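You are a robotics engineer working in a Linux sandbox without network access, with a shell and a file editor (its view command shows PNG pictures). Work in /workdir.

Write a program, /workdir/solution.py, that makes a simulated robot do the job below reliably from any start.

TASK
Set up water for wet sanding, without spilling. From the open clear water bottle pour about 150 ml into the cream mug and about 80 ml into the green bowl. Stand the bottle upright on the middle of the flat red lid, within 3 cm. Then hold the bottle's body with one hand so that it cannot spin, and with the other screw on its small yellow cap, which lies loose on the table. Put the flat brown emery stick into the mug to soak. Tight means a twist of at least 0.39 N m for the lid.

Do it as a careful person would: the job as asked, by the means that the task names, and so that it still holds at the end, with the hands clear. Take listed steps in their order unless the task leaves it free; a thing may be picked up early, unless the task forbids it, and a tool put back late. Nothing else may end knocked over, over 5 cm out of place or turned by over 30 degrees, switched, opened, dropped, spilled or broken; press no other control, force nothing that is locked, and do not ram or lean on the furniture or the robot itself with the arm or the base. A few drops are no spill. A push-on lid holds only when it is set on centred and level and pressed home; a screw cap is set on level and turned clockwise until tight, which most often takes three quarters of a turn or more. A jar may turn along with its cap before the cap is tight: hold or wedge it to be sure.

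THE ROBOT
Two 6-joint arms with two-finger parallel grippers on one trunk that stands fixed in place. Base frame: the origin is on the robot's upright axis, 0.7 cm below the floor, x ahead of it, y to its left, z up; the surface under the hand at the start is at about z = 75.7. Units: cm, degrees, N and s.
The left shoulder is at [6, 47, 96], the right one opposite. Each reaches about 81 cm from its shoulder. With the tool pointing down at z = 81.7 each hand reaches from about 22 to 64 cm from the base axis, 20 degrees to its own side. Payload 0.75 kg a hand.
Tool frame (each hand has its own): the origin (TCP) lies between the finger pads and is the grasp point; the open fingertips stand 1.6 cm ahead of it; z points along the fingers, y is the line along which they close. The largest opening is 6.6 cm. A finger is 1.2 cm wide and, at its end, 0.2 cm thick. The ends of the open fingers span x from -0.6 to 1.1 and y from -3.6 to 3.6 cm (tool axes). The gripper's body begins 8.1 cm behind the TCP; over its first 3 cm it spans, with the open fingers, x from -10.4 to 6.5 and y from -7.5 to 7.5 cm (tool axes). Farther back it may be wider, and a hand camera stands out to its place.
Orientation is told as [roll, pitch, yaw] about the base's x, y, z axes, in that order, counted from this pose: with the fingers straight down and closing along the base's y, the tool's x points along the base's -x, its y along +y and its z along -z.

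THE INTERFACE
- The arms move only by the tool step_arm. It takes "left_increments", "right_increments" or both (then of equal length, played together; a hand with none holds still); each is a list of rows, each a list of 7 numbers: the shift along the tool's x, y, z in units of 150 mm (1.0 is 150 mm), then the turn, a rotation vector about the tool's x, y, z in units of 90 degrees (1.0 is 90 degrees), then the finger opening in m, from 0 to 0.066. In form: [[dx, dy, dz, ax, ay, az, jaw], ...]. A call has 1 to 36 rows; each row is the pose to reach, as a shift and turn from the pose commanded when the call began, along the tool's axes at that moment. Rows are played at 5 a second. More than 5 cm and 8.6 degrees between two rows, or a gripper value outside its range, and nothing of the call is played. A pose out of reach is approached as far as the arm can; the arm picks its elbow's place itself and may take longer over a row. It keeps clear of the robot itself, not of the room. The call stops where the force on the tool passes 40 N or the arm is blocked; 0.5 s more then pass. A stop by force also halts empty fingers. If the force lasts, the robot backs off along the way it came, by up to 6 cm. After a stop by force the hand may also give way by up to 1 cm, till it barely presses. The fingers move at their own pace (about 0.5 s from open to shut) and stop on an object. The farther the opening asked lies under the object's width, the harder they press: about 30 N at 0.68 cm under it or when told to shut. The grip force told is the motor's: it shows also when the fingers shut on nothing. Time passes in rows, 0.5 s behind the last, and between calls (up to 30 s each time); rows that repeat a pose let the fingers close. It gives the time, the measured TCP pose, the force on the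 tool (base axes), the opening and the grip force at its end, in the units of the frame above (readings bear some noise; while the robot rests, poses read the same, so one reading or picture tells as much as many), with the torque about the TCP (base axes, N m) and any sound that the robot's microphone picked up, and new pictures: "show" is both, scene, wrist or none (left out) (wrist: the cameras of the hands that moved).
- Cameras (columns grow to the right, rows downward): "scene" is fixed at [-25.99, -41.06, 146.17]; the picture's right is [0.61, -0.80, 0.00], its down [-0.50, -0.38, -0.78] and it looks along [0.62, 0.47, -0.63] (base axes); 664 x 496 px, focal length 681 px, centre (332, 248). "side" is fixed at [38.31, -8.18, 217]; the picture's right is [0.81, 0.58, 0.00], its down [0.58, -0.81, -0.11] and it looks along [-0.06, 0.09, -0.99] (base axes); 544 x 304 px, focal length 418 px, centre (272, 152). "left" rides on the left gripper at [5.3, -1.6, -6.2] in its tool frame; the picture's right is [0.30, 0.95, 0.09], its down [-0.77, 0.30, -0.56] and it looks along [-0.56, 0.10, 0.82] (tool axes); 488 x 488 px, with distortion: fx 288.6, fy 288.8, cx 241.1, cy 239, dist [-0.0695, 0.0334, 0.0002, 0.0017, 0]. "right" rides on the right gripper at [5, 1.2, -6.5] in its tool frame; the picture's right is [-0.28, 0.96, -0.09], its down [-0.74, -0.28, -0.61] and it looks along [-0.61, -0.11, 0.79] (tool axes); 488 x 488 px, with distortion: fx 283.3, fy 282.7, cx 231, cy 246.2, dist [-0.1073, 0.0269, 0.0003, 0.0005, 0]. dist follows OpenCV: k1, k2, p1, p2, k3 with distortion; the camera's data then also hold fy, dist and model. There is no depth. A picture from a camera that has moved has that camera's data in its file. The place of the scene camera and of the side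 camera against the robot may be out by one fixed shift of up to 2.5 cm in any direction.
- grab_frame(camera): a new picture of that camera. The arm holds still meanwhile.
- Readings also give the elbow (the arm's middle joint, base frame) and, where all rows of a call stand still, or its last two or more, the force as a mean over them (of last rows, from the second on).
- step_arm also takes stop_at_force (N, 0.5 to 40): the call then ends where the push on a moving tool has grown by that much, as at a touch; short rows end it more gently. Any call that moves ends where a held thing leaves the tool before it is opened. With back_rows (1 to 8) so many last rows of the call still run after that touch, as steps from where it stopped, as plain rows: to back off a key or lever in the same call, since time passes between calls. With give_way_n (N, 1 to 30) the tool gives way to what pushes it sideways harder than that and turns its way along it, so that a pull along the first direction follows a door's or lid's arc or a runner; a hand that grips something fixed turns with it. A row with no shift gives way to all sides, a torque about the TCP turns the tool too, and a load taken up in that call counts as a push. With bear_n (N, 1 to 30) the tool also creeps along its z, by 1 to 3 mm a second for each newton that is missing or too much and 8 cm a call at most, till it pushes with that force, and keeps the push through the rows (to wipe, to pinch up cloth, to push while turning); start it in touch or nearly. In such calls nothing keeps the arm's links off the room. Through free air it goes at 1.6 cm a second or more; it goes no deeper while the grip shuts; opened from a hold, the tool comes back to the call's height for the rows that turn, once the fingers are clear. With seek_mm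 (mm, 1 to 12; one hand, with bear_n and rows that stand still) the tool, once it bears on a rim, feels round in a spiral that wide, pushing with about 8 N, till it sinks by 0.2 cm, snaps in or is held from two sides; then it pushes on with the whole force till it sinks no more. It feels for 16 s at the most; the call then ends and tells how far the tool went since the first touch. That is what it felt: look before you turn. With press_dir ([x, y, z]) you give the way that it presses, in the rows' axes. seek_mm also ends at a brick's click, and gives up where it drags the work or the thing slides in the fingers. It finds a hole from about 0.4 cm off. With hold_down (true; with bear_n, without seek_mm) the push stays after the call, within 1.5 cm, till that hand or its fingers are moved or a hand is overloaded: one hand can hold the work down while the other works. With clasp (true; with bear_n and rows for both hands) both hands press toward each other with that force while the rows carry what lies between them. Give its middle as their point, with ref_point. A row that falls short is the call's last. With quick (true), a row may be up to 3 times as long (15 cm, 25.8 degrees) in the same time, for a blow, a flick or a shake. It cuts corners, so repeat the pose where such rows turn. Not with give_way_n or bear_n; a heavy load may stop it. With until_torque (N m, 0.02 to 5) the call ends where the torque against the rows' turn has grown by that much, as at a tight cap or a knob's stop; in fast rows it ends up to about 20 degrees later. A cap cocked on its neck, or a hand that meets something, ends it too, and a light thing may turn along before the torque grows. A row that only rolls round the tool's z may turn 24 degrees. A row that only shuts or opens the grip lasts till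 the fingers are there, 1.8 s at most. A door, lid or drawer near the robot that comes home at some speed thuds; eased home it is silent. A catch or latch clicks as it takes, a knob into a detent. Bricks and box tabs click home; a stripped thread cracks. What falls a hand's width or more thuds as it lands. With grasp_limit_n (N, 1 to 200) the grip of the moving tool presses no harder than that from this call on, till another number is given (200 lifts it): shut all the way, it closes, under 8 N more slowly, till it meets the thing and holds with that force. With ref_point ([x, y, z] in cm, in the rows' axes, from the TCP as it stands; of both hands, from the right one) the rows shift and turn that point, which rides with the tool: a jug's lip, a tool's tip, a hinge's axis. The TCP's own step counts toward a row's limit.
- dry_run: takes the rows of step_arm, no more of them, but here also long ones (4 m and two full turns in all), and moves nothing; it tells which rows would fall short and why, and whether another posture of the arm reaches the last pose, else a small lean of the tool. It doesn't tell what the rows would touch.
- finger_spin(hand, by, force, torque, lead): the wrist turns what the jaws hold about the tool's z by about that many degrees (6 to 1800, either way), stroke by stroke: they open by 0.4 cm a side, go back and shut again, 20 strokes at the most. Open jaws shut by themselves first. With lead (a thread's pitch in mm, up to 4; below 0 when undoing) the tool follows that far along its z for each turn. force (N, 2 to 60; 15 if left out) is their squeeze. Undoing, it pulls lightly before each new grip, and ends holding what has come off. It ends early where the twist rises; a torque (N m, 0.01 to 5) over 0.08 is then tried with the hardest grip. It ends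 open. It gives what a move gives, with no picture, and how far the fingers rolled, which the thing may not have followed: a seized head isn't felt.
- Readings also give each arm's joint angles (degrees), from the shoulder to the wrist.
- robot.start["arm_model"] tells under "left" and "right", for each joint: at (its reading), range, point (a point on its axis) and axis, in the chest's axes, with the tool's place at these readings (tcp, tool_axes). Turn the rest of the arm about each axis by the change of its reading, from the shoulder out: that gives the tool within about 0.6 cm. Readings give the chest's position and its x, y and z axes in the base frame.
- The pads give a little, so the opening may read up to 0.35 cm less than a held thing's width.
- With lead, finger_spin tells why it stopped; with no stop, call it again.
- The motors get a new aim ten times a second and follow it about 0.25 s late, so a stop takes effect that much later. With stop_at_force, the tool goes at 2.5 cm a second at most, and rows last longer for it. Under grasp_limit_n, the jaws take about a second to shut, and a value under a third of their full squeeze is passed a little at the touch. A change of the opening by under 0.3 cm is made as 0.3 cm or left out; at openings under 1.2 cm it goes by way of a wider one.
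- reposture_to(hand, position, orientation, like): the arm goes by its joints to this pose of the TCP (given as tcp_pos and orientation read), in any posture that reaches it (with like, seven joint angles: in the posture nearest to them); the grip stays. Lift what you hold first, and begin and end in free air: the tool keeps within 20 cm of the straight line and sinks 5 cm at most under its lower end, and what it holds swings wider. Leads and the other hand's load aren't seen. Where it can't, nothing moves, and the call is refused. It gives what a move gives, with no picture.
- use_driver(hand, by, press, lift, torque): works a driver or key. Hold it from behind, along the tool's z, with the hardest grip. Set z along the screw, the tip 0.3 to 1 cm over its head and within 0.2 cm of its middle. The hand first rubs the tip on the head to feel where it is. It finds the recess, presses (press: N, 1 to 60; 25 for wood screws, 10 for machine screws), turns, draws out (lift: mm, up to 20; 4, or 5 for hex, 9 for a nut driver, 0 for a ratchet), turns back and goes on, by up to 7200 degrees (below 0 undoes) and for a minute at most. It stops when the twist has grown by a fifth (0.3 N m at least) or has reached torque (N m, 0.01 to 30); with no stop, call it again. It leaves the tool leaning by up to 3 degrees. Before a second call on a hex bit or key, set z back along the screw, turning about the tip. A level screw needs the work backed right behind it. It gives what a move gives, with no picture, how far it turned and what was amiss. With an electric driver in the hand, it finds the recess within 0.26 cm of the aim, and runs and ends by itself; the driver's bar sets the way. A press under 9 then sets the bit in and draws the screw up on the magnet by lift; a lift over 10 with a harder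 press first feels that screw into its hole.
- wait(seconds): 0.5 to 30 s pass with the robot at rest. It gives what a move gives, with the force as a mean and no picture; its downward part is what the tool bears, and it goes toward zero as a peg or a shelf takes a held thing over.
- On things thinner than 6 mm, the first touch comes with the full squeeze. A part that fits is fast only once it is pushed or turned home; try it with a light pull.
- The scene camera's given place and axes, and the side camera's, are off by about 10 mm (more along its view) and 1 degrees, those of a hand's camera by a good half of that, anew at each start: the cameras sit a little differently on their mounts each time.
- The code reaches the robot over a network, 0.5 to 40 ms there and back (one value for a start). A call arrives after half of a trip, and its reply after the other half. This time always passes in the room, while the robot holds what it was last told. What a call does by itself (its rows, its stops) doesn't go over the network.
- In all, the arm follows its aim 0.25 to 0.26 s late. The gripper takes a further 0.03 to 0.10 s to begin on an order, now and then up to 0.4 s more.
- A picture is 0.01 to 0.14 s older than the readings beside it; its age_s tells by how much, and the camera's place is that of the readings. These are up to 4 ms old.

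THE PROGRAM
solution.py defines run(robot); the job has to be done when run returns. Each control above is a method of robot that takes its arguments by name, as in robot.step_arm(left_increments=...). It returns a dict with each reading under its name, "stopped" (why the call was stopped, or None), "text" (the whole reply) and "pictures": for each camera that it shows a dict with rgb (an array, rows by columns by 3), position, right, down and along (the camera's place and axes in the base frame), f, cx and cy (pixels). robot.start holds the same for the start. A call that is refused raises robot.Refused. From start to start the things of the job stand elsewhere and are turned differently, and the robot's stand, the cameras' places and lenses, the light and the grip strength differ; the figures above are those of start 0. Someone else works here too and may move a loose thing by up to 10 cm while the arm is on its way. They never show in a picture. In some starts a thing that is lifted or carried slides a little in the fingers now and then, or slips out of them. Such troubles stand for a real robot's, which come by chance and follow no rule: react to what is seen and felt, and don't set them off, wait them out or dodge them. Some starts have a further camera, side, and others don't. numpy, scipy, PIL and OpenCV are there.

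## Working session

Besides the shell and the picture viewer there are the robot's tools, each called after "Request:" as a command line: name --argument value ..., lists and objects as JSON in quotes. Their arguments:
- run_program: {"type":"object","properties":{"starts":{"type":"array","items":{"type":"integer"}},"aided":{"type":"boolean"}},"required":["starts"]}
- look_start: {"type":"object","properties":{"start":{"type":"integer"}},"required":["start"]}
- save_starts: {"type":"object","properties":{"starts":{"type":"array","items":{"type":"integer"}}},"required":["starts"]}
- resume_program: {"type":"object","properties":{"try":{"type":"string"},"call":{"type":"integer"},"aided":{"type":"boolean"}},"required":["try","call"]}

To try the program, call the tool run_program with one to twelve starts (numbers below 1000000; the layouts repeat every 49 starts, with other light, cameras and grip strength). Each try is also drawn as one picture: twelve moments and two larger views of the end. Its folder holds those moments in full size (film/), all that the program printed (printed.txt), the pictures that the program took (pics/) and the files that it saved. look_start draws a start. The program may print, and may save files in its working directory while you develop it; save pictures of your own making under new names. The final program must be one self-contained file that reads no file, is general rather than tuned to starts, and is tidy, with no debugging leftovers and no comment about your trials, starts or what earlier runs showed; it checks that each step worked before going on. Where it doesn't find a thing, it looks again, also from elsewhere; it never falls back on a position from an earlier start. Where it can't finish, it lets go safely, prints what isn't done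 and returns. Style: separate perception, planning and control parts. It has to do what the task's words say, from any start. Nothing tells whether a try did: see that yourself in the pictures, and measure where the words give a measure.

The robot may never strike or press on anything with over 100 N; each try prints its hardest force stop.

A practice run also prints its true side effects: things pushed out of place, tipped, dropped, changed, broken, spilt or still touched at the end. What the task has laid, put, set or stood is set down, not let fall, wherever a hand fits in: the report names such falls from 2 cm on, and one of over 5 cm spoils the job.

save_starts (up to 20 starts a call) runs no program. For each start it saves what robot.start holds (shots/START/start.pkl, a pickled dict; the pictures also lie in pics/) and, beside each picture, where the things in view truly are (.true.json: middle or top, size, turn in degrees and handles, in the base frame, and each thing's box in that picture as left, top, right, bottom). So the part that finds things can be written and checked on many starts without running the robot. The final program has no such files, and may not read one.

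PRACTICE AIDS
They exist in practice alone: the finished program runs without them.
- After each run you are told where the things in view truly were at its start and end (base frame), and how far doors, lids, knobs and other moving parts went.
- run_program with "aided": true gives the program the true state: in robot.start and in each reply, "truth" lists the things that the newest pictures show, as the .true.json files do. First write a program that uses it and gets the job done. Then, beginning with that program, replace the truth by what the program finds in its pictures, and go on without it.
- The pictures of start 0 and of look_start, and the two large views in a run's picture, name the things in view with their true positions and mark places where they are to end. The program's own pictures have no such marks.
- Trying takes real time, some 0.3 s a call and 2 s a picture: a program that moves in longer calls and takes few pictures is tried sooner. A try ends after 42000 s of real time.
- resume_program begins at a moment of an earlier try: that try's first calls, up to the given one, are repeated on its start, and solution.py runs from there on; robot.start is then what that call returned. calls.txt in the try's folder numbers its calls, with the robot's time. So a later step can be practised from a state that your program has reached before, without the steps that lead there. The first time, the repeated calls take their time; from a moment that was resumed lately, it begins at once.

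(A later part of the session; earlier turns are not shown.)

```bash
cd /workdir; cat src/20_pictures.py
```

```text
# ---------------------------------------------------------------- perception: single pictures

FINGER_EDGES = np.array([[[1.535, 1.731, -2.0], [0.787, 0.216, 1.6]],
                         [[0.45, 0.0, 1.646], [-0.45, 0.0, 1.646]],
                         [[-0.228, 0.0, 1.6], [-1.501, 0.345, -2.0]]])
FINGER_CORNERS = np.array([[0.8, 0.22, 1.65], [0.8, 0, 1.65], [-0.6, 0, 1.65],
                           [-2.6, 0.6, -5], [-2.6, 3, -4], [1.6, 1.9, -2.4]])

# Each tint is 1 on its thing and 0 around it; r, g and b are logarithms, counted from the cloth's colour.
TINTS = {
    "red": lambda r, g, b: ramp(r - g, 0, 0.8) * ramp(g - b, 0.5, 0.3),
    "green": lambda r, g, b: ramp(g - np.maximum(r, b - 0.05), 0, 0.3),
    "yellow": lambda r, g, b: ramp(g - b, 0, 0.8) * ramp(r - g, -0.25, -0.1),
    "pale yellow": lambda r, g, b: ramp(g - b, 0, 0.4) * ramp(r - g, -0.25, -0.1),
    "cream": lambda r, g, b: ramp(g - b, 0, 0.15),
    "shaded cream": lambda r, g, b: ramp(g - b, 0, 0.12) * (0.6 + 1.2 * ramp(g, 0.3, -0.9)),
    "tan": lambda r, g, b: ramp(r - b, 0.1, 0.45) * ramp(g - b, 0.05, 0.25),
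    "brown": lambda r, g, b: 2 * ramp(b + 2 * (b - g), -0.2, -2),
    "print": lambda r, g, b: ramp(g - np.minimum(r, b), 0.05, 0.3),
    "black": lambda r, g, b: ramp(g, 0, -1.6),
}


class Picture:
    """A picture with its lens and the best known pose of its camera."""

    def __init__(self, source, data, readings, cloth=None):
        self.source, self.rgb = source, np.ascontiguousarray(data["rgb"], np.uint8)
        self.size = np.array(self.rgb.shape[1::-1])
        self.focal = np.array([data["f"], data.get("fy", data["f"])])
        self.centre = np.array([data["cx"], data["cy"]])
        self.distortion = np.array(data.get("dist", np.zeros(5)), float)
        axes = np.array([data["right"], data["down"], data["along"]]).T
        self.frame = pose(data["position"], Rotation.from_matrix(axes).as_matrix())
        self.hidden = np.zeros(self.rgb.shape[:2], np.uint8)
        self.joints = read_joints(readings, source) if source in MIRROR else np.zeros(6)
        self.jaw = readings.get(source + "_opening")
        self.cloth = self.bright_colour()
        if cloth is not None:
            self.cloth = cloth * self.cloth.mean() / cloth.mean()
        self.tints = {}

    def bright_colour(self):
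        pixels = self.rgb[::2, ::2].reshape(-1, 3)
        dimmest = pixels.min(axis=1)
        bright = pixels[dimmest >= np.percentile(dimmest, 75)]
        unclipped = bright[bright.max(axis=1) < 250]
        return np.median(unclipped if len(unclipped) > 800 else bright, axis=0) + 1

    def logarithms(self):
        smooth = cv2.GaussianBlur(self.rgb.astype(np.float32), (0, 0), 0.7)
        return np.moveaxis(np.log(smooth / np.float32(self.cloth) + 0.08), 2, 0)

    def tint(self, colour):
        if colour not in self.tints:
            self.tints[colour] = TINTS[colour](*self.logarithms())
        return self.tints[colour]

    def project(self, points):
        """Pixels of points; those far outside the view are kept just off the picture."""
        local = (points - self.frame[:3, 3]) @ self.frame[:3, :3]
        depth = np.maximum(local[..., 2], norm(local[..., :2], axis=-1) / 1.9 + 1e-6)
        x, y = local[..., 0] / depth, local[..., 1] / depth
        k1, k2, p1, p2, k3 = self.distortion
        r = x * x + y * y
        gain = 1 + r * (k1 + r * (k2 + r * k3))
        bent = [x * gain + 2 * p1 * x * y + p2 * (r + 2 * x * x), y * gain + 2 * p2 * x * y + p1 * (r + 2 * y * y)]
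        return np.stack(bent, axis=-1) * self.focal + self.centre

    def on_plane(self, pixels, height):
        """Where the rays of the pixels meet a level plane; very far off if they do not."""
        lens = np.array([[self.focal[0], 0, self.centre[0]], [0, self.focal[1], self.centre[1]], [0, 0, 1]])
        flat = cv2.undistortPoints(np.asarray(pixels, float).reshape(-1, 1, 2), lens, self.distortion)[:, 0]
        rays = np.c_[flat, np.ones(len(flat))] @ self.frame[:3, :3].T
        length = (height - self.frame[2, 3]) / (rays[:, 2:] + 1e-9)
        return self.frame[:3, 3] + rays * np.where(length > 0, length, 1e4)

    def scale(self, point):
        """Pixels per centimetre at a point."""
        return self.focal[0] / norm(point - self.frame[:3, 3])

    def pixels_for(self, length, frame):
        return int(np.clip(length * self.scale(frame[:3, 3]), 4, 36))

    def shows(self, pixels):
        inside = ((pixels >= 3) & (pixels < self.size - 3)).all(axis=-1)
        column, row = np.moveaxis(np.clip(pixels, 0, self.size - 1).astype(int), -1, 0)
        return inside & (self.hidden[row, column] == 0)

    def hide(self, points, border=4):
        corners = cv2.convexHull(self.project(points).astype(np.int32))
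        cv2.fillConvexPoly(self.hidden, corners, 1)
        cv2.polylines(self.hidden, [corners], True, 1, 2 * border)


def read_joints(readings, side):
    return np.delete(np.array(readings[side + "_joint angles"], float), 2)


def read_tool(readings, side):
    axes = Rotation.from_euler("xyz", readings[side + "_orientation"], degrees=True).as_matrix()
    return pose(readings[side + "_tcp_pos"], axes @ TOOL_DOWN)


def sample(image, pixels):
    column, row = np.moveaxis(pixels.astype(np.float32), -1, 0)
    return cv2.remap(image, column, row, cv2.INTER_LINEAR, borderMode=cv2.BORDER_REPLICATE).astype(float)


def slopes(image, pixels, normals, reach, blur):
    """How fast an image changes on short lines through the pixels, scaled to the height of a step."""
    steps = np.arange(-reach - 2, reach + 2.1, 0.5)
    values = sample(image, pixels[:, None] + steps[:, None] * normals[:, None])
    return steps[4:-4], ndimage.gaussian_filter1d(values, 2 * blur, axis=1, order=1)[:, 4:-4] * 5 * blur


def peaks(steps, values):
    k = np.clip(values.argmax(axis=1), 1, len(steps) - 2)
    before, top, after = (values[np.arange(len(k)), k + i] for i in (-1, 0, 1))
    part = (before - after) / (2 * np.minimum(before - 2 * top + after, -1e-9))
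    return steps[k] + np.clip(part, -1, 1) * (steps[1] - steps[0]), top


def silhouette(picture, frame, body, count):
    """Points on the outline of a convex body, and the outward directions there in the picture."""
    pixels = picture.project(carry(frame, body))
    first = cv2.convexHull(pixels.astype(np.float32), returnPoints=False)[:, 0]
    second = np.roll(first, -1)
    sides = pixels[second] - pixels[first]
    lengths = norm(sides, axis=1) + 1e-9
    ends = np.cumsum(lengths)
    along = (np.arange(count) + 0.5) / count * ends[-1]
    k = np.searchsorted(ends, along)
    part = ((ends[k] - along) / lengths[k])[:, None]
    return body[first[k]] * part + body[second[k]] * (1 - part), sides[k, ::-1] * [1, -1] / lengths[k, None]


class Shape:
    """The convex part of a thing that is traced in pictures, with its origin `lift` over the thing's foot.

    Of a hollow thing only the near side is traced, and its `mouth` if it has one. It takes `proof` whole outlines,
    summed over pictures, to believe that the thing is at a new place.
    """

    def __init__(self, colour, layers, long=False, hollow=False, mouth=None, seed=None, handle=None, proof=0.7):
        points = np.vstack(layers)
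        self.lift = (points[:, 2].min() + points[:, 2].max()) / 2
        self.points, self.mouth, self.handle = (
            None if part is None else np.array(part) - self.lift * EZ for part in (points, mouth, handle))
        self.colour, self.seed, self.long, self.hollow, self.proof = colour, seed or colour, long, hollow, proof
        self.spread = np.array([5, 5, 1, 2, 2, 20 if long else 0.01])

    def outline(self, picture, frame):
        points, normals = silhouette(picture, frame, self.points, 48)
        if self.hollow:
            toward = unit(carry(inv(frame), picture.frame[:3, 3]) - points)
            near = (unit(points * [1, 1, 0]) * toward).sum(axis=1) > -0.25
            points, normals = points[near], normals[near]
        if self.mouth is None:
            return points, normals
        return map(np.vstack, zip((points, normals), silhouette(picture, frame, self.mouth, 40)))


class Fingers:
    """The edges of the fingers, in the tool's frame, as their own hand's camera sees them."""

    colour, long, spread = "black", False, np.array([1.0, 1.0, 1.5, 0.7, 0.7, 0.7])

    def __init__(self, jaw):
        points = np.vstack([np.linspace(a, b, n + 2)[1:-1] for (a, b), n in zip(FINGER_EDGES, (20, 8, 20))])
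        ways = np.repeat(FINGER_EDGES[:, 1] - FINGER_EDGES[:, 0], (20, 8, 20), axis=0)
        points = points + EY * jaw / 2
        self.points, self.ways = np.vstack([points, points * [1, -1, 1]]), np.vstack([ways, ways * [-1, 1, -1]])

    def outline(self, picture, frame):
        here, there = picture.project(carry(frame, np.stack([self.points, self.points + self.ways * 1e-3])))
        return self.points, unit(there - here)[:, ::-1] * [-1, 1]


SHAPES = {
    "lid": Shape("red", [rounded_box(8.45, 2.3, 0.3, 0.1), rounded_box(8.5, 4.8, 3.1, 1.0),
                         rounded_box(8.47, 4.87, 3.0, 2.5)], long=True),
    "bowl": Shape("green", [circle(3.65, 0.3), circle(6.18, 3.7), circle(6.18, 4.15)]),
    "mug": Shape("shaded cream", [circle(3.8, 0.2), circle(3.9, 9.4)], hollow=True, mouth=circle(3.55, 9.4),
                 seed="cream", handle=[[4.8, 0, 8.0], [6.0, 0, 7.9], [7.0, 0, 6.7], [7.1, 0, 5.4], [6.4, 0, 3.9]]),
    "cap": Shape("yellow", [circle(1.57, 0.03), circle(1.53, 1.15), circle(1.4, 1.32)], proof=1.1),
    "bottle": Shape("pale yellow", [circle(1.6, 19.65), circle(1.6, 20.05)], hollow=True, proof=1.2),
    "stick": Shape("brown", [rounded_box(8.0, 0.88, 0.02, z) for z in (0.0, 0.9)], long=True, seed="tan",
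                   handle=[[x, 0, 0.9] for x in range(2, 8)]),
}
CAPPED_BOTTLE = Shape("yellow", [circle(1.6, 19.65), circle(1.53, CAP_SEAT + 1), circle(1.4, CAP_SEAT + 1.15)],
                      hollow=True)
PINCHED_CAP = copy.copy(SHAPES["cap"])
PINCHED_CAP.spread = np.array([5, 5, 1, 8, 8, 0.01])
OUTLINES = {name: shape.points + shape.lift * EZ for name, shape in SHAPES.items()}
OUTLINES["bottle"] = np.vstack([circle(2.9, 0), circle(2.9, 13), circle(1.6, 20), circle(1.3, BOTTLE_HEIGHT)])


class Sighting:
    """A shape fitted to the edges of one picture, starting from a guess of its pose."""

    def __init__(self, picture, shape, guess, reach):
        self.picture, self.shape, self.frame = picture, shape, guess
        self.fit = self.cover = 0.0
        self.slide(reach)
        anchor = self.frame
        for step in [step for step in (20, 12, 8, 5) if step < 0.8 * reach] + [4, 3, 2, 2]:
            if not self.refine(step, anchor):
                self.fit = self.cover = 0.0
                break
        self.in_camera = inv(picture.frame) @ self.frame

    @property
    def place(self):
        """The pose in the base frame, by what is now known of the camera."""
        return self.picture.frame @ self.in_camera

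    @property
    def good(self):
        return self.fit > 0.45 and self.cover > 0.3

    def distance(self, point):
        """How far off a point lies; the line of sight, which one picture tells poorly, counts less."""
        middle = self.in_camera[:3, 3]
        offset = carry(inv(self.picture.frame), point) - middle
        return norm(offset - 0.6 * (offset @ unit(middle)) * unit(middle))

    def edges(self, reach):
        points, normals = self.shape.outline(self.picture, self.frame)
        pixels = self.picture.project(carry(self.frame, points))
        steps, rises = slopes(self.picture.tint(self.shape.colour), pixels, normals, reach, 1.2)
        return points, normals, pixels, steps, -rises

    def slide(self, reach):
        """Shift the guess across the view to where its outline meets the most edges."""
        _, normals, pixels, steps, drops = self.edges(reach)
        drops = ndimage.maximum_filter1d(np.clip(drops, 0, 0.6), 1 + int(reach) // 3, axis=1)
        grid = np.arange(-int(reach), int(reach) + 1)
        shifts = np.stack(np.meshgrid(grid, grid), axis=-1).reshape(-1, 2)
        shifts = shifts[norm(shifts, axis=1) <= reach]
        k = np.clip(np.round((shifts @ normals.T - steps[0]) * 2).astype(int), 0, len(steps) - 1)
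        votes = (drops[np.arange(len(drops)), k] * self.picture.shows(pixels + shifts[:, None])).sum(axis=1)
        best = shifts[np.argmax(votes * (1 - 0.15 * norm(shifts, axis=1) / reach))]
        camera = self.picture.frame
        depth = (self.frame[:3, 3] - camera[:3, 3]) @ camera[:3, 2]
        self.frame = shifted(self.frame, camera[:3, :2] @ (best / self.picture.focal) * depth)

    def refine(self, reach, anchor):
        points, normals, pixels, steps, drops = self.edges(reach)
        offsets, strength = peaks(steps, drops * (1 - 0.3 * (steps / reach) ** 2))
        found = pixels + offsets[:, None] * normals
        steps, changes = slopes(self.picture.rgb, found, normals, 2, 0.6)
        found = found + peaks(steps, norm(changes, axis=2))[0][:, None] * normals
        shown = self.picture.shows(found)
        valid = shown & (strength > 0.15)
        if valid.sum() < 8:
            return False
        for _ in range(2):
            nudged = self.frame @ small_pose(np.vstack([np.zeros(6), np.eye(6) * 1e-3]))
            gaps = ((self.picture.project(carry(nudged, points)) - found) * normals).sum(axis=-1)
            weights = np.sqrt(valid / (1 + (gaps[0] / (0.25 * reach)) ** 2))
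            self.equations = np.c_[(gaps[1:] - gaps[0]).T * 1e3, gaps[0]] * weights[:, None]
            prior = np.c_[np.eye(6), small_vector(inv(anchor) @ self.frame)] * (reach / self.shape.spread)[:, None]
            both = np.vstack([self.equations, prior])
            change = -np.linalg.lstsq(both[:, :6], both[:, 6], rcond=None)[0]
            self.frame = self.frame @ small_pose(change)
            self.equations[:, 6] += self.equations[:, :6] @ change
        matched = (valid & (np.abs(gaps[0]) < 0.8 + 0.025 * self.picture.scale(self.frame[:3, 3]))).sum()
        self.fit, self.cover = matched / shown.sum(), matched / len(points)
        return True

    def constraint(self, floor):
        """Six linear equations in the shape's offset from this fit, which trust it no further than `floor`."""
        rows = np.linalg.qr(self.equations, mode="r")[:6]
        blur = rows[:, :6] * floor
        return np.linalg.solve(np.linalg.cholesky(np.eye(6) + blur @ blur.T), rows)


def blobs(picture, shape, height, level):
    """Middle, long direction and relative size of each patch of the shape's colour, laid out at its height."""
    mask = ((picture.tint(shape.seed) > level) & (picture.hidden == 0)).astype(np.uint8)
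    mask = cv2.morphologyEx(mask, cv2.MORPH_CLOSE, np.ones((3, 3), np.uint8))
    for contour in cv2.findContours(mask, cv2.RETR_LIST, cv2.CHAIN_APPROX_SIMPLE)[0]:
        hull = cv2.convexHull(contour)
        moments = cv2.moments(hull)
        if moments["m00"] < 20 or cv2.contourArea(contour, True) > 0:
            continue
        middle = picture.on_plane([moments["m10"] / moments["m00"], moments["m01"] / moments["m00"]], height)[0]
        if middle[0] > 12 and np.hypot(middle[0], max(abs(middle[1]) - 45, 0)) < 90:
            rim = picture.on_plane(hull[:, 0], height)[:, :2]
            _, (length, width), yaw = cv2.minAreaRect(rim.astype(np.float32))
            frame = pose(middle, turn(EZ, (yaw if length > width else yaw + 90) if shape.long else 0.0))
            whole = cv2.convexHull(picture.project(carry(frame, shape.points)).astype(np.float32))
            yield frame, moments["m00"] / max(cv2.contourArea(whole), 1)


def search(picture, name, around, within):
    """Sightings at every place around a point where the picture may show the thing."""
    shape, guesses = SHAPES[name], []
    for level in (0.6, 0.25) if shape.hollow else (0.55,):
        for frame, size in blobs(picture, shape, around[2] + shape.lift, level):
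            if (0.15 if name == "stick" else 0.3) < size < 3 and norm(frame[:2, 3] - around[:2]) < within:
                for along in (-4, 0, 4) if name == "stick" else (0,):
                    guess = frame @ pose(EX * along)
                    if all(norm(guess[:3] - other[:3]) > 0.7 for other in guesses):
                        guesses.append(guess)
    found = [Sighting(picture, shape, guess, picture.pixels_for(2, guess)) for guess in guesses[:30]]
    return [sighting for sighting in found if sighting.good]


def arc(radius, height, half_angle, count):
    return turn(EZ, np.linspace(-half_angle, half_angle, count)) @ [-radius, 0, height]


# Points on the label's two green borders and on the neck ring, then points just beside them.
BOTTLE_MARKS = np.vstack([arc(2.9, 6.15, 55, 14), arc(2.9, 11.55, 55, 22), arc(1.6, 19.85, 95, 14),
                          arc(2.9, 5.95, 55, 14), arc(2.9, 11.33, 55, 22), arc(1.95, 19.85, 95, 14)])


def bottle_in_hand(picture, expected):
    """The frame of the bottle, which may have slid or tipped between the fingers, and how clearly it shows."""
    def frames(changes):
        return expected @ pose(10 * EZ) @ small_pose(changes) @ pose(-10 * EZ)

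    def votes(changes):
        pixels = picture.project(carry(frames(changes), BOTTLE_MARKS))
        on, beside = np.split(np.where(picture.shows(pixels), sample(picture.tint("print"), pixels), np.nan), 2, axis=1)
        return np.nan_to_num(on - beside).mean(axis=1) - changes**2 @ [0.04, 0.1, 0.002, 0.002, 0.0004, 0]

    def best_from(depth):
        changes = np.column_stack(combinations(depth, 0, np.arange(-4, 3, 0.12), 0, np.arange(-12, 13, 1.5), 0))
        for size in (1, 1, 0.6, 0.6, 0.3, 0.3, 0.15, 0):
            changes = changes[votes(changes).argmax()] + size * nudges
        return changes[0]

    nudges = np.column_stack(combinations(*[[-1, 0, 1]] * 5, 0)) * [0.2, 0.1, 0.1, 1, 1, 0]
    bests = np.array([best_from(depth) for depth in np.arange(-1.8, 1.3, 0.3)])
    return frames(bests[votes(bests).argmax()]), votes(bests).max()


def seen_in_hand(picture, name, expected):
    """The frame at the foot of a held thing as its hand's camera shows it, or None."""
    if name == "bottle":
        frame, clearness = bottle_in_hand(picture, expected)
        return frame if clearness > 0.2 else None
    shape = SHAPES[name]
    sighting = Sighting(picture, shape, expected @ pose(shape.lift * EZ), 24)
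    picture.hide(carry(sighting.frame, shape.points), 3)
    return sighting.frame @ pose(-shape.lift * EZ) if sighting.good else None


def shows_stick(pictures, mug):
    """Whether some spot over the mug has the colour of bare wood in all the pictures."""
    spots = mug + np.column_stack(combinations(*[np.arange(-6, 6.1, 0.2)] * 2, (11, 12.5)))
    return np.min([sample(p.tint("tan"), p.project(spots)[None]) for p in pictures], axis=0).max() > 0.3
```

```bash
cd /workdir; cat /tmp/tail2.py; ls /tmp/pw | head -5; ls /tmp/pw | wc -l; sort -k1,1n /tmp/views.txt | head -120; cat dev/mock.py | head -150
```

```text
import pickle as _pk, sys as _sys
def _gap(limb,vessel,view,pourer):
    W=limb.world; eye=(W.tool(limb.side,view.joints[0])@W.mount(limb.side))[:3,3]; t=W.foot(vessel)+BLOCKS[vessel][3]*EZ
    e=eye-t; return Room(W,['bottle',vessel],pourer).gaps(np.linspace(eye,t+EZ,60)).min(),norm(e),np.degrees(np.arcsin(e[2]/norm(e))),heading(-e)
_pour=Job.pour
def pour2(self,vessel):
    arm, plan = self.bring("bottle", pouring(self.arms.values(), vessel), vessel)
    toward, spin = (c[plan.index] for c in POUR_CHOICES); pr=arm.supposing(joints=plan.joints)
    view = plan_watching(arm.other, vessel, toward, pr)
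    g=_gap(arm.other,vessel,view,pr)
    open('/tmp/views.txt','a').write(f"{self.link.robot.n} {vessel} {self.world.foot(vessel)[:2].round()} {arm.side} pour {plan.cost:.1f} toward {toward} spin {spin} view {view.cost:.1f} gap {g[0]:.1f} d{g[1]:.0f} el{g[2]:.0f} az{g[3]:.0f}\n")
    W=copy.copy(self.world); W.marks=[]; W.fingers={}; W.slack={}; W.newest={}; W.places={k:Mark(k,m.where) for k,m in W.places.items()}
    _pk.dump(dict(w={k:v for k,v in vars(W).items() if k in('mounts','errors','table','handles','free_spots','clutter')},places={k:m.where for k,m in W.places.items()},side=arm.side,grip=arm.grip,joints={h:a.joints for h,a in self.arms.items()}),open(f'/tmp/pw/{self.link.robot.n}_{vessel}.pkl','wb'))
Job.pour=pour2

def run(robot):
    job=Job(robot); job.survey(); job.make_room(); job.pour("mug"); job.pour("bowl")
0_bowl.pkl
0_mug.pkl
10_bowl.pkl
10_mug.pkl
11_bowl.pkl
98
0 bowl [ 44. -21.] right pour 2.4 toward 160 spin -70 view 0.3 gap 2.7 d22 el56 az-41
0 mug [37. 24.] left pour 3.0 toward 210 spin 80 view 5.3 gap 1.7 d22 el56 az46
1 bowl [ 45. -18.] right pour 2.2 toward 110 spin -70 view 0.3 gap 2.6 d22 el56 az-79
1 mug [25. 19.] left pour 2.5 toward 180 spin 80 view 4.5 gap 1.8 d22 el56 az34
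2 bowl [ 52. -24.] right pour 3.9 toward 120 spin -70 view 3.2 gap 2.7 d37 el56 az-57
2 mug [44. 22.] left pour 3.3 toward 290 spin 80 view 6.8 gap 1.6 d26 el56 az81
3 bowl [ 48. -19.] right pour 2.6 toward 150 spin -70 view 0.9 gap 2.6 d22 el56 az-58
3 mug [39. 11.] left pour 2.6 toward 250 spin 80 view 6.3 gap 1.5 d22 el56 az101
4 bowl [ 50. -14.] right pour 2.3 toward 140 spin -70 view 0.2 gap 2.8 d22 el56 az-74
4 mug [34. 31.] left pour 4.3 toward 210 spin 80 view 9.1 gap 1.5 d26 el50 az70
5 bowl [ 56. -20.] right pour 3.7 toward 110 spin -70 view 3.0 gap 2.6 d37 el56 az-53
5 mug [48. 23.] left pour 3.2 toward 230 spin 80 view 7.5 gap 1.5 d26 el56 az59
6 bowl [ 49. -15.] right pour 2.2 toward 140 spin -70 view 0.3 gap 2.7 d22 el56 az-75
6 mug [35. 21.] left pour 2.7 toward 210 spin 80 view 5.9 gap 1.5 d22 el56 az67
7 bowl [46. -8.] left pour 6.3 toward 240 spin 80 view 0.3 gap 2.6 d22 el56 az84
7 mug [41. 21.] left pour 3.1 toward 230 spin 80 view 6.8 gap 1.4 d22 el56 az83
8 bowl [ 51. -18.] right pour 2.6 toward 140 spin -70 view 0.8 gap 2.7 d22 el56 az-55
8 mug [31. 24.] left pour 2.9 toward 200 spin 80 view 6.4 gap 1.5 d22 el56 az51
9 bowl [ 43. -15.] right pour 2.2 toward 150 spin -70 view 0.1 gap 2.7 d22 el56 az-39
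9 mug [36. 25.] left pour 3.4 toward 190 spin 80 view 6.6 gap 1.5 d22 el56 az47
10 bowl [63. 11.] left pour 5.4 toward 260 spin 80 view 2.3 gap 2.6 d31 el56 az45
10 mug [53. 50.] left pour 11.2 toward 300 spin 80 view 24.0 gap 1.2 d71 el44 az64
11 bowl [48. -7.] left pour 5.7 toward 240 spin 80 view 0.1 gap 2.7 d22 el56 az83
11 mug [31. 23.] left pour 2.6 toward 200 spin 80 view 5.3 gap 1.6 d22 el56 az50
12 bowl [ 57. -74.] right pour 12.1 toward 60 spin -70 view 23.3 gap 1.7 d85 el30 az-67
12 mug [ 66. -49.] right pour 13.3 toward 90 spin -80 view 24.4 gap 1.6 d78 el44 az-58
13 bowl [ 49. -16.] right pour 2.3 toward 130 spin -70 view 0.5 gap 2.8 d22 el56 az-36
13 mug [46. 22.] left pour 3.2 toward 250 spin 80 view 7.0 gap 1.6 d26 el56 az60
14 bowl [47. -3.] left pour 3.6 toward 240 spin 80 view 0.2 gap 2.7 d22 el56 az87
14 mug [32. 22.] left pour 3.5 toward 180 spin 80 view 6.4 gap 1.5 d22 el56 az30
15 bowl [ 46. -11.] right pour 2.5 toward 150 spin -70 view 0.2 gap 2.5 d22 el56 az-35
15 mug [32. 16.] left pour 3.5 toward 250 spin 80 view 5.4 gap 1.6 d22 el56 az108
16 bowl [49. -7.] right pour 2.4 toward 120 spin -70 view 0.3 gap 2.7 d22 el56 az-71
16 mug [48. 20.] left pour 3.2 toward 280 spin 80 view 7.2 gap 1.5 d22 el56 az78
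17 bowl [51. -8.] right pour 2.5 toward 130 spin -70 view 0.2 gap 2.7 d22 el56 az-71
17 mug [41. 30.] left pour 4.5 toward 300 spin 80 view 13.3 gap 0.9 d26 el50 az86
18 bowl [48. -9.] right pour 2.2 toward 140 spin -70 view 0.3 gap 2.7 d22 el56 az-33
18 mug [30. 26.] left pour 3.3 toward 200 spin 80 view 7.1 gap 1.5 d22 el56 az52
19 bowl [63. 10.] left pour 6.5 toward 260 spin 80 view 2.8 gap 2.4 d22 el50 az65
19 mug [49. 40.] left pour 7.3 toward 280 spin 80 view 16.5 gap 1.6 d57 el46 az84
20 bowl [ 42. -14.] right pour 2.2 toward 120 spin -70 view 0.1 gap 2.5 d22 el56 az-40
20 mug [35. 24.] left pour 3.3 toward 210 spin 80 view 7.0 gap 1.5 d22 el56 az48
21 bowl [ 49. -11.] right pour 2.2 toward 140 spin -70 view 0.0 gap 2.7 d22 el56 az-34
21 mug [46. 31.] left pour 5.2 toward 230 spin 80 view 10.8 gap 1.5 d37 el50 az63
22 bowl [56.  3.] left pour 4.3 toward 250 spin 80 view 0.1 gap 2.6 d22 el56 az85
22 mug [23. 26.] left pour 3.0 toward 180 spin 80 view 7.1 gap 1.5 d22 el56 az37
23 bowl [ 47. -21.] right pour 2.7 toward 110 spin -70 view 1.3 gap 2.6 d26 el56 az-39
23 mug [36.  7.] right pour 2.5 toward 150 spin -80 view 4.7 gap 1.7 d22 el56 az-33
24 bowl [ 45. -14.] right pour 2.2 toward 150 spin -70 view 0.1 gap 2.8 d22 el56 az-17
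24 mug [28. 30.] left pour 5.3 toward 160 spin -70 view 22.1 gap -4.4 d44 el56 az54
25 bowl [ 43. -12.] left pour 6.0 toward 240 spin 80 view 0.1 gap 2.7 d22 el56 az84
25 mug [42. 28.] left pour 4.3 toward 300 spin 80 view 9.4 gap 1.5 d31 el50 az84
26 bowl [ 45. -14.] right pour 2.3 toward 150 spin -70 view 0.2 gap 2.6 d22 el56 az-37
26 mug [34. 27.] left pour 4.0 toward 180 spin 80 view 7.5 gap 1.5 d22 el56 az49
27 bowl [56. -0.] left pour 8.9 toward 240 spin 70 view 0.3 gap 2.7 d22 el56 az63
27 mug [38. 16.] left pour 2.8 toward 240 spin 80 view 5.9 gap 1.5 d22 el56 az83
28 bowl [ 47. -20.] right pour 2.5 toward 150 spin -70 view 0.5 gap 2.7 d22 el56 az-38
28 mug [35. 20.] left pour 2.5 toward 210 spin 80 view 4.6 gap 1.8 d22 el56 az67
29 bowl [ 44. -12.] right pour 2.2 toward 110 spin -70 view 0.3 gap 2.6 d22 el56 az-77
29 mug [35. 15.] left pour 3.1 toward 200 spin 80 view 6.3 gap 1.5 d22 el56 az25
30 bowl [ 46. -15.] right pour 2.1 toward 110 spin -70 view 0.4 gap 2.6 d22 el56 az-57
30 mug [40.  9.] right pour 3.3 toward 130 spin -80 view 5.8 gap 1.5 d22 el56 az-88
31 bowl [ 48. -15.] right pour 2.2 toward 120 spin -70 view 0.2 gap 2.6 d22 el56 az-76
31 mug [33. 20.] left pour 2.5 toward 210 spin 80 view 6.5 gap 1.5 d22 el56 az28
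32 bowl [ 44. -11.] left pour 6.6 toward 240 spin 80 view 0.1 gap 2.7 d22 el56 az83
32 mug [40. 26.] left pour 4.1 toward 200 spin 80 view 8.2 gap 1.6 d26 el50 az45
33 bowl [ 47. -12.] right pour 2.3 toward 120 spin -70 view 0.3 gap 2.7 d22 el56 az-96
33 mug [38. 14.] left pour 2.7 toward 240 spin 80 view 5.8 gap 1.6 d22 el56 az82
34 bowl [ 48. -13.] right pour 2.3 toward 110 spin -70 view 0.6 gap 2.5 d22 el56 az-75
34 mug [43. 12.] left pour 2.6 toward 260 spin 80 view 6.0 gap 1.5 d22 el56 az78
35 bowl [ 46. -15.] right pour 2.2 toward 150 spin -70 view 0.1 gap 2.7 d22 el56 az-37
35 mug [36. 23.] left pour 2.9 toward 220 spin 80 view 6.3 gap 1.5 d22 el56 az67
36 bowl [ 47. -10.] right pour 2.2 toward 140 spin -70 view 0.1 gap 2.7 d22 el56 az-15
36 mug [40. 15.] left pour 3.1 toward 210 spin 80 view 6.2 gap 1.5 d22 el56 az61
37 bowl [ 44. -17.] right pour 2.3 toward 110 spin -70 view 0.1 gap 2.6 d22 el56 az-80
37 mug [29. 17.] left pour 3.8 toward 230 spin 70 view 5.7 gap 1.6 d22 el56 az90
38 bowl [57. 13.] left pour 2.7 toward 260 spin 70 view 1.8 gap 2.3 d26 el56 az69
38 mug [54. 44.] left pour 8.9 toward 260 spin 80 view 17.9 gap 1.6 d64 el44 az62
39 bowl [ 51. -10.] right pour 2.3 toward 130 spin -70 view 0.1 gap 2.8 d22 el56 az-72
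39 mug [34. 25.] left pour 2.8 toward 210 spin 80 view 6.4 gap 1.5 d22 el56 az49
40 bowl [ 45. -23.] right pour 2.9 toward 150 spin -70 view 1.3 gap 2.7 d26 el56 az-61
40 mug [34. 18.] left pour 2.7 toward 220 spin 80 view 5.7 gap 1.6 d22 el56 az47
41 bowl [ 46. -10.] left pour 6.4 toward 240 spin 80 view 0.2 gap 2.7 d22 el56 az83
41 mug [37. 32.] left pour 4.6 toward 220 spin 80 view 9.1 gap 1.6 d31 el50 az68
42 bowl [ 50. -13.] right pour 2.4 toward 130 spin -70 view 0.2 gap 2.7 d22 el56 az-34
42 mug [30. 19.] left pour 2.8 toward 200 spin 80 view 5.4 gap 1.7 d22 el56 az50
43 bowl [ 48. -20.] right pour 2.7 toward 150 spin -70 view 0.8 gap 2.7 d22 el56 az-58
43 mug [46. 20.] left pour 5.6 toward 350 spin -70 view 11.1 gap 1.5 d22 el50 az99
44 bowl [ 47. -16.] right pour 2.2 toward 150 spin -70 view 0.2 gap 2.7 d22 el56 az-37
44 mug [38. 22.] left pour 3.0 toward 230 spin 80 view 6.5 gap 1.5 d22 el56 az85
45 bowl [ 49. -14.] right pour 2.3 toward 140 spin -70 view 0.3 gap 2.6 d22 el56 az-75
45 mug [24. 19.] left pour 3.6 toward 140 spin 80 view 6.7 gap 1.7 d22 el56 az15
46 bowl [ 43. -21.] right pour 2.3 toward 140 spin -70 view 0.5 gap 2.7 d22 el56 az-41
46 mug [37. 28.] left pour 3.5 toward 220 spin 80 view 7.1 gap 1.6 d26 el56 az48
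47 bowl [45. -8.] left pour 4.7 toward 240 spin 80 view 0.2 gap 2.6 d22 el56 az85
47 mug [42. 28.] left pour 3.8 toward 230 spin 80 view 8.0 gap 1.6 d31 el56 az65
48 bowl [ 46. -17.] right pour 2.2 toward 110 spin -70 view 0.4 gap 2.6 d22 el56 az-78
48 mug [41. 16.] left pour 2.4 toward 240 spin 80 view 5.8 gap 1.6 d22 el56 az21
# a kinematic stand-in for the robot with flat-coloured pictures, to test the program's logic offline
import sys,warnings,os,io,contextlib,time; warnings.simplefilter('ignore')
os.environ['OPENBLAS_NUM_THREADS']='1'
import numpy as np,cv2
from common import load,mugc
from sol import INSIDES,volume_below,Kinematics,pose,turn,EZ,EX,EY,inv,norm,carry,circle,rounded_box,small_pose,read_joints,read_tool,Picture,Rotation,TOOL_DOWN,SHAPES,angle_between,heading,FINGER_EDGES
cv2.setNumThreads(1)
class Refused(Exception): pass
W={'bottle':5.7,'cap':3.0,'stick':1.7}
class Mock:
    Refused=Refused
    def __init__(s,n,trouble=0):
        st,tr,_=load(n); s.n=n; s.st=st; s.rng=np.random.default_rng(n+1000*trouble); s.trouble=trouble; s.clock=0; s.K={h:Kinematics(h,st) for h in('left','right')}
        s.q={h:read_joints(st,h) for h in s.K}; s.qc=dict(s.q); s.cmd={h:s.K[h].forward(s.q[h]) for h in s.K}; s.jaw={h:6.6 for h in s.K}; s.held={}
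        s.z=tr['bottle']['foot_top_z'][0]; tr.setdefault('cap',dict(centre=[40,-50],yaw=0))
        s.T={k:pose([*(mugc(t) if k=='mug' else t['centre'][:2]),s.z],turn(EZ,t['yaw']+180*(k=='stick'))) for k,t in tr.items()}
        s.P={c:Picture(c,d,st) for c,d in st['pictures'].items()}; s.M={c:(inv(read_tool(st,c)) if c in s.K else np.eye(4))@p.frame for c,p in s.P.items()}
        s.ml={'bottle':s.rng.uniform(270,410),'mug':0,'bowl':0,'spill':0}; s.twist=0; s.on=False; s.events=[]; s.npic=0
        s.start=dict(st,**s.reply(list(s.P)))
    def tool(s,h): return s.K[h].forward(s.q[h])
    def reply(s,cams=(),stopped=None,text=''):
        o=dict(clock=s.clock,stopped=stopped,text=text or stopped or '',pictures={c:s.render(c) for c in cams})
        for h in s.K:
            T=s.tool(h); o.update({h+'_tcp_pos':T[:3,3],h+'_orientation':Rotation.from_matrix(T[:3,:3]@TOOL_DOWN).as_euler('xyz',degrees=True),h+'_wrist_force':[0,0,0],h+'_torque':[0,0,0],h+'_opening':s.jaw[h],h+'_finger_force':15*(h in s.held),h+'_joint angles':np.insert(s.q[h],2,0).round(1)})
        o['truth']=[dict(name={'cap':'lid'}.get(k,k),size=[3 if k=='cap' else 9],centre=T[:3,3]+(k=='mug')*1.9*T[:3,0],foot_top_z=[round(T[2,3],1)]*2,yaw=round(heading(T[:3,0])),tilt=round(angle_between(T[:3,2],EZ))) for k,T in s.T.items()]
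        return o
    def render(s,c):
        s.npic+=1; p=s.P[c]; p.frame=(s.tool(c) if c in s.K else np.eye(4))@s.M[c]; im=np.full(np.multiply(p.rgb.shape,[3,3,1]),205,np.uint8); L=[]; eye=p.frame[:3,3]
        def add(T,pts,col,bias=0): L.append((norm(carry(T,[0,0,2])-eye)+bias,carry(T,pts),col))
        T=s.T; body=lambda n:SHAPES[n].points+SHAPES[n].lift*EZ
        add(T['lid'],body('lid'),(190,50,50),30); add(T['bowl'],body('bowl'),(70,160,90),10); add(T['cap'],body('cap'),(215,190,40),-4*(T['cap'][2,3]>s.z+5))
        add(T['mug'],body('mug'),(150,140,115)); add(T['mug'],circle(3.9,9.4),(215,205,180),-.001); add(T['mug'],circle(3.55,9.4),(100,92,75),-.002)
        for v,col,bias in(('mug',(85,85,90),-.003),('bowl',(95,125,100),9.99)):
            if s.ml[v]>8:
                I=INSIDES[v]; H=np.linspace(I[0,0],I[-1,0],30); h=np.interp(s.ml[v],[volume_below(v,x) for x in H],H); e=carry(inv(T[v]),eye); D=circle(np.interp(h,*I.T),h); D=D+(e-D)*(I[-1,0]-h)/(e[2]-h)
                a,Q=cv2.intersectConvexConvex(np.float32(D[:,:2]),np.float32(circle(I[-1,1],0)[:,:2]))
                if a>.01 and e[2]>12: add(T[v],np.c_[Q[:,0],np.full(len(Q),I[-1,0])],col,bias)
        add(T['mug'],[[x,y,z] for x in(4.2,7.6) for y in(-.5,.5) for z in(3.5,8.4)],(190,180,150),.5)
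        for (a,b),col in(((-8,1.5),(70,50,40)),((1.5,8),(160,120,80))): add(T['stick'],[[x,y,z] for x in(a,b) for y in(-.88,.88) for z in(0,.9)],col)
        B=T['bottle']; e=carry(inv(B),eye); a0=heading(e)
        for lo,hi,col in((6.05,6.6,(90,170,110)),(6.6,11.45,(200,200,200)),(11.45,12.1,(90,170,110))):
            half=np.degrees(np.arccos(min(2.9/norm(e[:2]),1))); A=np.linspace(-half,half,13)+a0
            for u,v in zip(A,A[1:]): add(B@pose(9*EZ),[turn(EZ,w)@[2.9,0,z-9] for w in(u,v) for z in(lo,hi)],col)
        add(B@pose(19*EZ),body('bottle')-19*EZ,(205,185,70))
        if c in s.K:
            for sg in(1,-1): add(s.tool(c),(np.vstack([FINGER_EDGES.reshape(-1,3),[[-2.4,.6,-4.5],[-2.4,2.5,-4]]])+EY*s.jaw[c]/2)*[1,sg,1],(30,30,30),-50 if s.held.get(c,[0])[0]!='cap' else 9)
        for _,P,col in sorted(L,key=lambda l:-l[0]):
            loc=carry(inv(p.frame),P)
            if (loc[:,2]>norm(loc[:,:2],axis=1)/1.9).mean()>.5: cv2.fillConvexPoly(im,cv2.convexHull(((p.project(P)*3+1)*16).astype(np.int32)),col,cv2.LINE_8,4)
        F=p.frame; return dict(s.st['pictures'][c],rgb=cv2.GaussianBlur(cv2.resize(im,None,fx=1/3,fy=1/3,interpolation=cv2.INTER_AREA),(0,0),.5),position=F[:3,3],right=F[:3,0],down=F[:3,1],along=F[:3,2])
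    def grab_frame(s,camera): s.clock+=.2; return s.reply([camera])
    def wait(s,seconds):
        for _ in range(int(seconds*5)): s.tick()
        return s.reply()
    def tick(s):
        s.clock+=.2; B=s.T['bottle']; t=angle_between(B[:3,2],EZ); over=s.ml['bottle']-np.interp(t,[60,70,76,80,86,92,96,100],[447,422,384,327,201,77,20,4])
        if s.on: s.T['cap']=B@pose(20.6*EZ); s.events+=['capfall']*bool(t>20 and 'capfall' not in s.events)
        if over>0:
            lip=carry(B,[0,0,21.3]); v=next((v for v,r in(('mug',3),('bowl',5)) if norm((lip-s.T[v][:3,3])[:2])<r),'spill'); s.ml[v]+=over*.08; s.ml['bottle']-=over*.08
    def drop(s,h):
        n,_=s.held.pop(h); T=s.T[n]; mid=T[:3,3]; B=s.T['bottle']; z=s.z
        if n=='stick' and norm((carry(T,[-8,0,0])-s.T['mug'][:3,3])[:2])<3.3 and T[2,0]>.7: s.events.append('soak'); return
        if n=='bottle' and norm((mid-s.T['lid'][:3,3])[:2])<4: z+=2.3
        if n=='cap' and norm((mid-B[:3,3])[:2])<.35: z=B[2,3]+20.6; mid=np.r_[B[:2,3],mid[2]]; s.on=True
        if mid[2]-z>1.5: s.events.append(f'fall {n} {mid[2]-z:.0f}')
        s.T[n]=pose([*mid[:2],z],turn(EZ,heading(T[:3,0])))
    def between(s,h):
        T=s.tool(h)
        for n,tip,lo,hi in(('cap',1.1,[-1,-1,-.1],[1,1,1.7]),('stick',1.1,[-8,-1,-.2],[8,1,1.4]),('bottle',0,[-1.5,-1.5,2],[1.5,1.5,15])):
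            p=carry(inv(s.T[n])@T,[0,0,tip])
            if (p>lo).all() and (p<hi).all(): return n
    def step_arm(s,show=None,**k):
        for h in s.K:
            R=np.array(k.get(h+'_increments',[])); C=s.cmd[h]; prev=C
            if len(R)>36: raise Refused('rows')
            for r in R:
                T=C@small_pose(r[:6]*np.repeat([15,90],3)); D=inv(prev)@T; prev=T
                if norm(D[:3,3])>5 or np.degrees(Rotation.from_matrix(D[:3,:3]).magnitude())>(8.6 if r[:5].any() else 24) or not 0<=r[6]<=.066: raise Refused('long row')
            for r in R:
                s.cmd[h]=C@small_pose(r[:6]*np.repeat([15,90],3)); Q=[s.K[h].inverse(s.cmd[h],b) for b in(1,-1)]; q=min(Q,key=lambda q:np.abs(q-s.qc[h]).sum())
                if s.K[h].margin(q)<-2 or np.abs(q-s.qc[h]).max()>100:
                    if 'reach' not in s.events:
                        s.events.append('reach'); import traceback; print('REACH',h,s.qc[h].round(),q.round(),'/'.join(f.name for f in traceback.extract_stack()[-11:-4]),flush=True,file=sys.stderr)
                    if np.isnan(q).any(): continue
                s.qc[h]=q; f=np.array([.1,.9,.4,.1,.25,.1]); t=q+[0,.9+.7*(s.held.get(h,[0])[0]=='bottle'),.35,0,0,0]; s.q[h]=np.clip(s.q[h],t-f,t+f); j=r[6]*100
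                if h in s.held:
                    n,g=s.held[h]
                    if j>W[n]: s.drop(h)
                    else:
                        s.T[n]=s.tool(h)@g; T=s.T[n]
                        if n!='stick' and T[2,2]>.99:
                            d=norm((T-s.T['bottle'])[:2,3]); z=s.z+2.3*(norm((T-s.T['lid'])[:2,3])<4)+(n=='cap')*(20.6 if d<.12 else 21.25 if d<2.5 else 0)
                            if T[2,3]<z:
                                t=s.tool(h); t[2,3]+=z-T[2,3]; s.q[h]=s.K[h].inverse(t,np.sign(q[4])); T[2,3]=z
                        if s.trouble and s.z+3<T[2,3]<s.z+6 and T[2,2]>.9 and s.rng.random()<.1 and not any(e.startswith('slip '+n) for e in s.events):
                            s.events.append('slip '+n)
                            if n=='bottle': s.held[h]=(n,g@pose(-2*EZ))
                            else: s.drop(h); s.jaw[h]=0; s.cmd[h]=s.tool(h); return s.reply(stopped='the held thing left the tool; the commanded pose is now the measured one')
                if h not in s.held:
                    n=s.between(h); s.jaw[h]=j
                    if n=='cap' and j<W[n] and s.on:
                        s.jaw[h]=W[n]
                        if n=='cap' and 'until_torque' in k:
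                            s.twist+=R[0,5]*90
                            if s.twist>260:
                                if 'tight' not in s.events: s.events.append('tight' if 5.7 in s.jaw.values() else 'unheld')
                                s.cmd[h]=s.tool(h); return s.reply(stopped='the torque grew by the amount asked; the commanded pose is now the measured one')
                    elif n and j<W[n]: s.held[h]=(n,inv(s.tool(h))@s.T[n]); s.jaw[h]=W[n]
                s.tick()
                if s.trouble and s.clock>40 and s.rng.random()<.004:
                    n=s.rng.choice(list(s.T)); T=s.T[n]@pose([*s.rng.uniform(-7,7,2),0],turn(EZ,s.rng.uniform(-30,30)))
                    if T[2,3]<s.z+.1 and T[0,3]>25 and all(norm((T-U)[:2,3])>12 for m,U in s.T.items() if m!=n) and all(norm((s.T[n]-U)[:2,3])>5 for m,U in s.T.items() if m!=n) and all(norm((s.tool(a)-s.T[n])[:3,3])>22 for a in s.K): s.T[n]=T; s.events.append(f'moved {n}@{s.clock:.0f}')
        s.tick(); s.tick(); return s.reply([h for h in s.K if h+'_increments' in k] if show=='wrist' else [])
    def finger_spin(s,hand,by,**k):
        s.clock+=8; s.jaw[hand]=3.8; text=f'rolled {by} degrees'
        if s.between(hand)=='cap':
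            s.twist+=abs(by)
            if s.twist>300: s.events.append('tight' if s.held else 'unheld'); text='the twist reached 0.55 N m'
        return s.reply(text=text)
def once(n,trouble=0):
    import runpy
    os.makedirs(f'/tmp/m/{n}',exist_ok=True); os.chdir(f'/tmp/m/{n}'); R=Mock(n,trouble); t=time.time(); G=runpy.run_path(SRC); G['run'].__globals__['dump']=lambda:0
    with open('printed.txt','w') as f, contextlib.redirect_stdout(f): G['run'](R)
    txt=open('printed.txt').read().strip(' .\n').split('\n'); bad=[(l[:28]+l[l.rfind("("):] if l[0]=="N" else l[:130]) for l in txt if l.startswith(('Not done','<run_path>')) or 'Error' in l[:25]]
    if os.environ.get('Q') and not bad and R.events[-1:]==['soak'] and set(R.events)<={'soak','tight'} and R.ml['spill']<1 and abs(R.ml['mug']-150)<12 and abs(R.ml['bowl']-80)<8 and 'RAISED' not in ''.join(txt): return f"{n}:{R.clock:.0f}/{R.ml['mug']:.0f}/{R.ml['bowl']:.0f}"
    return f"{n} sim {R.clock:.0f} cpu {time.time()-t:.0f} pics {R.npic} ml {R.ml['mug']:.0f}/{R.ml['bowl']:.0f}/{R.ml['spill']:.0f} lid {norm((R.T['bottle']-R.T['lid'])[:2,3]):.1f} {','.join(R.events)} {bad or ''}"
SRC='/workdir/solution.py'
if __name__=='__main__':
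    import shutil; from multiprocessing import Pool; from functools import partial
    SRC=f'/tmp/sol_{os.getpid()}.py'; shutil.copy(os.environ.get('SOL','/workdir/solution.py'),SRC)
    with Pool(2,maxtasksperchild=1) as P:
        for r in P.imap(partial(once,trouble=int(sys.argv[2]) if len(sys.argv)>2 else 0),eval(sys.argv[1])): print(r if len(r)<19 else '\n'+r+'\n',end=' ',flush=True)
```

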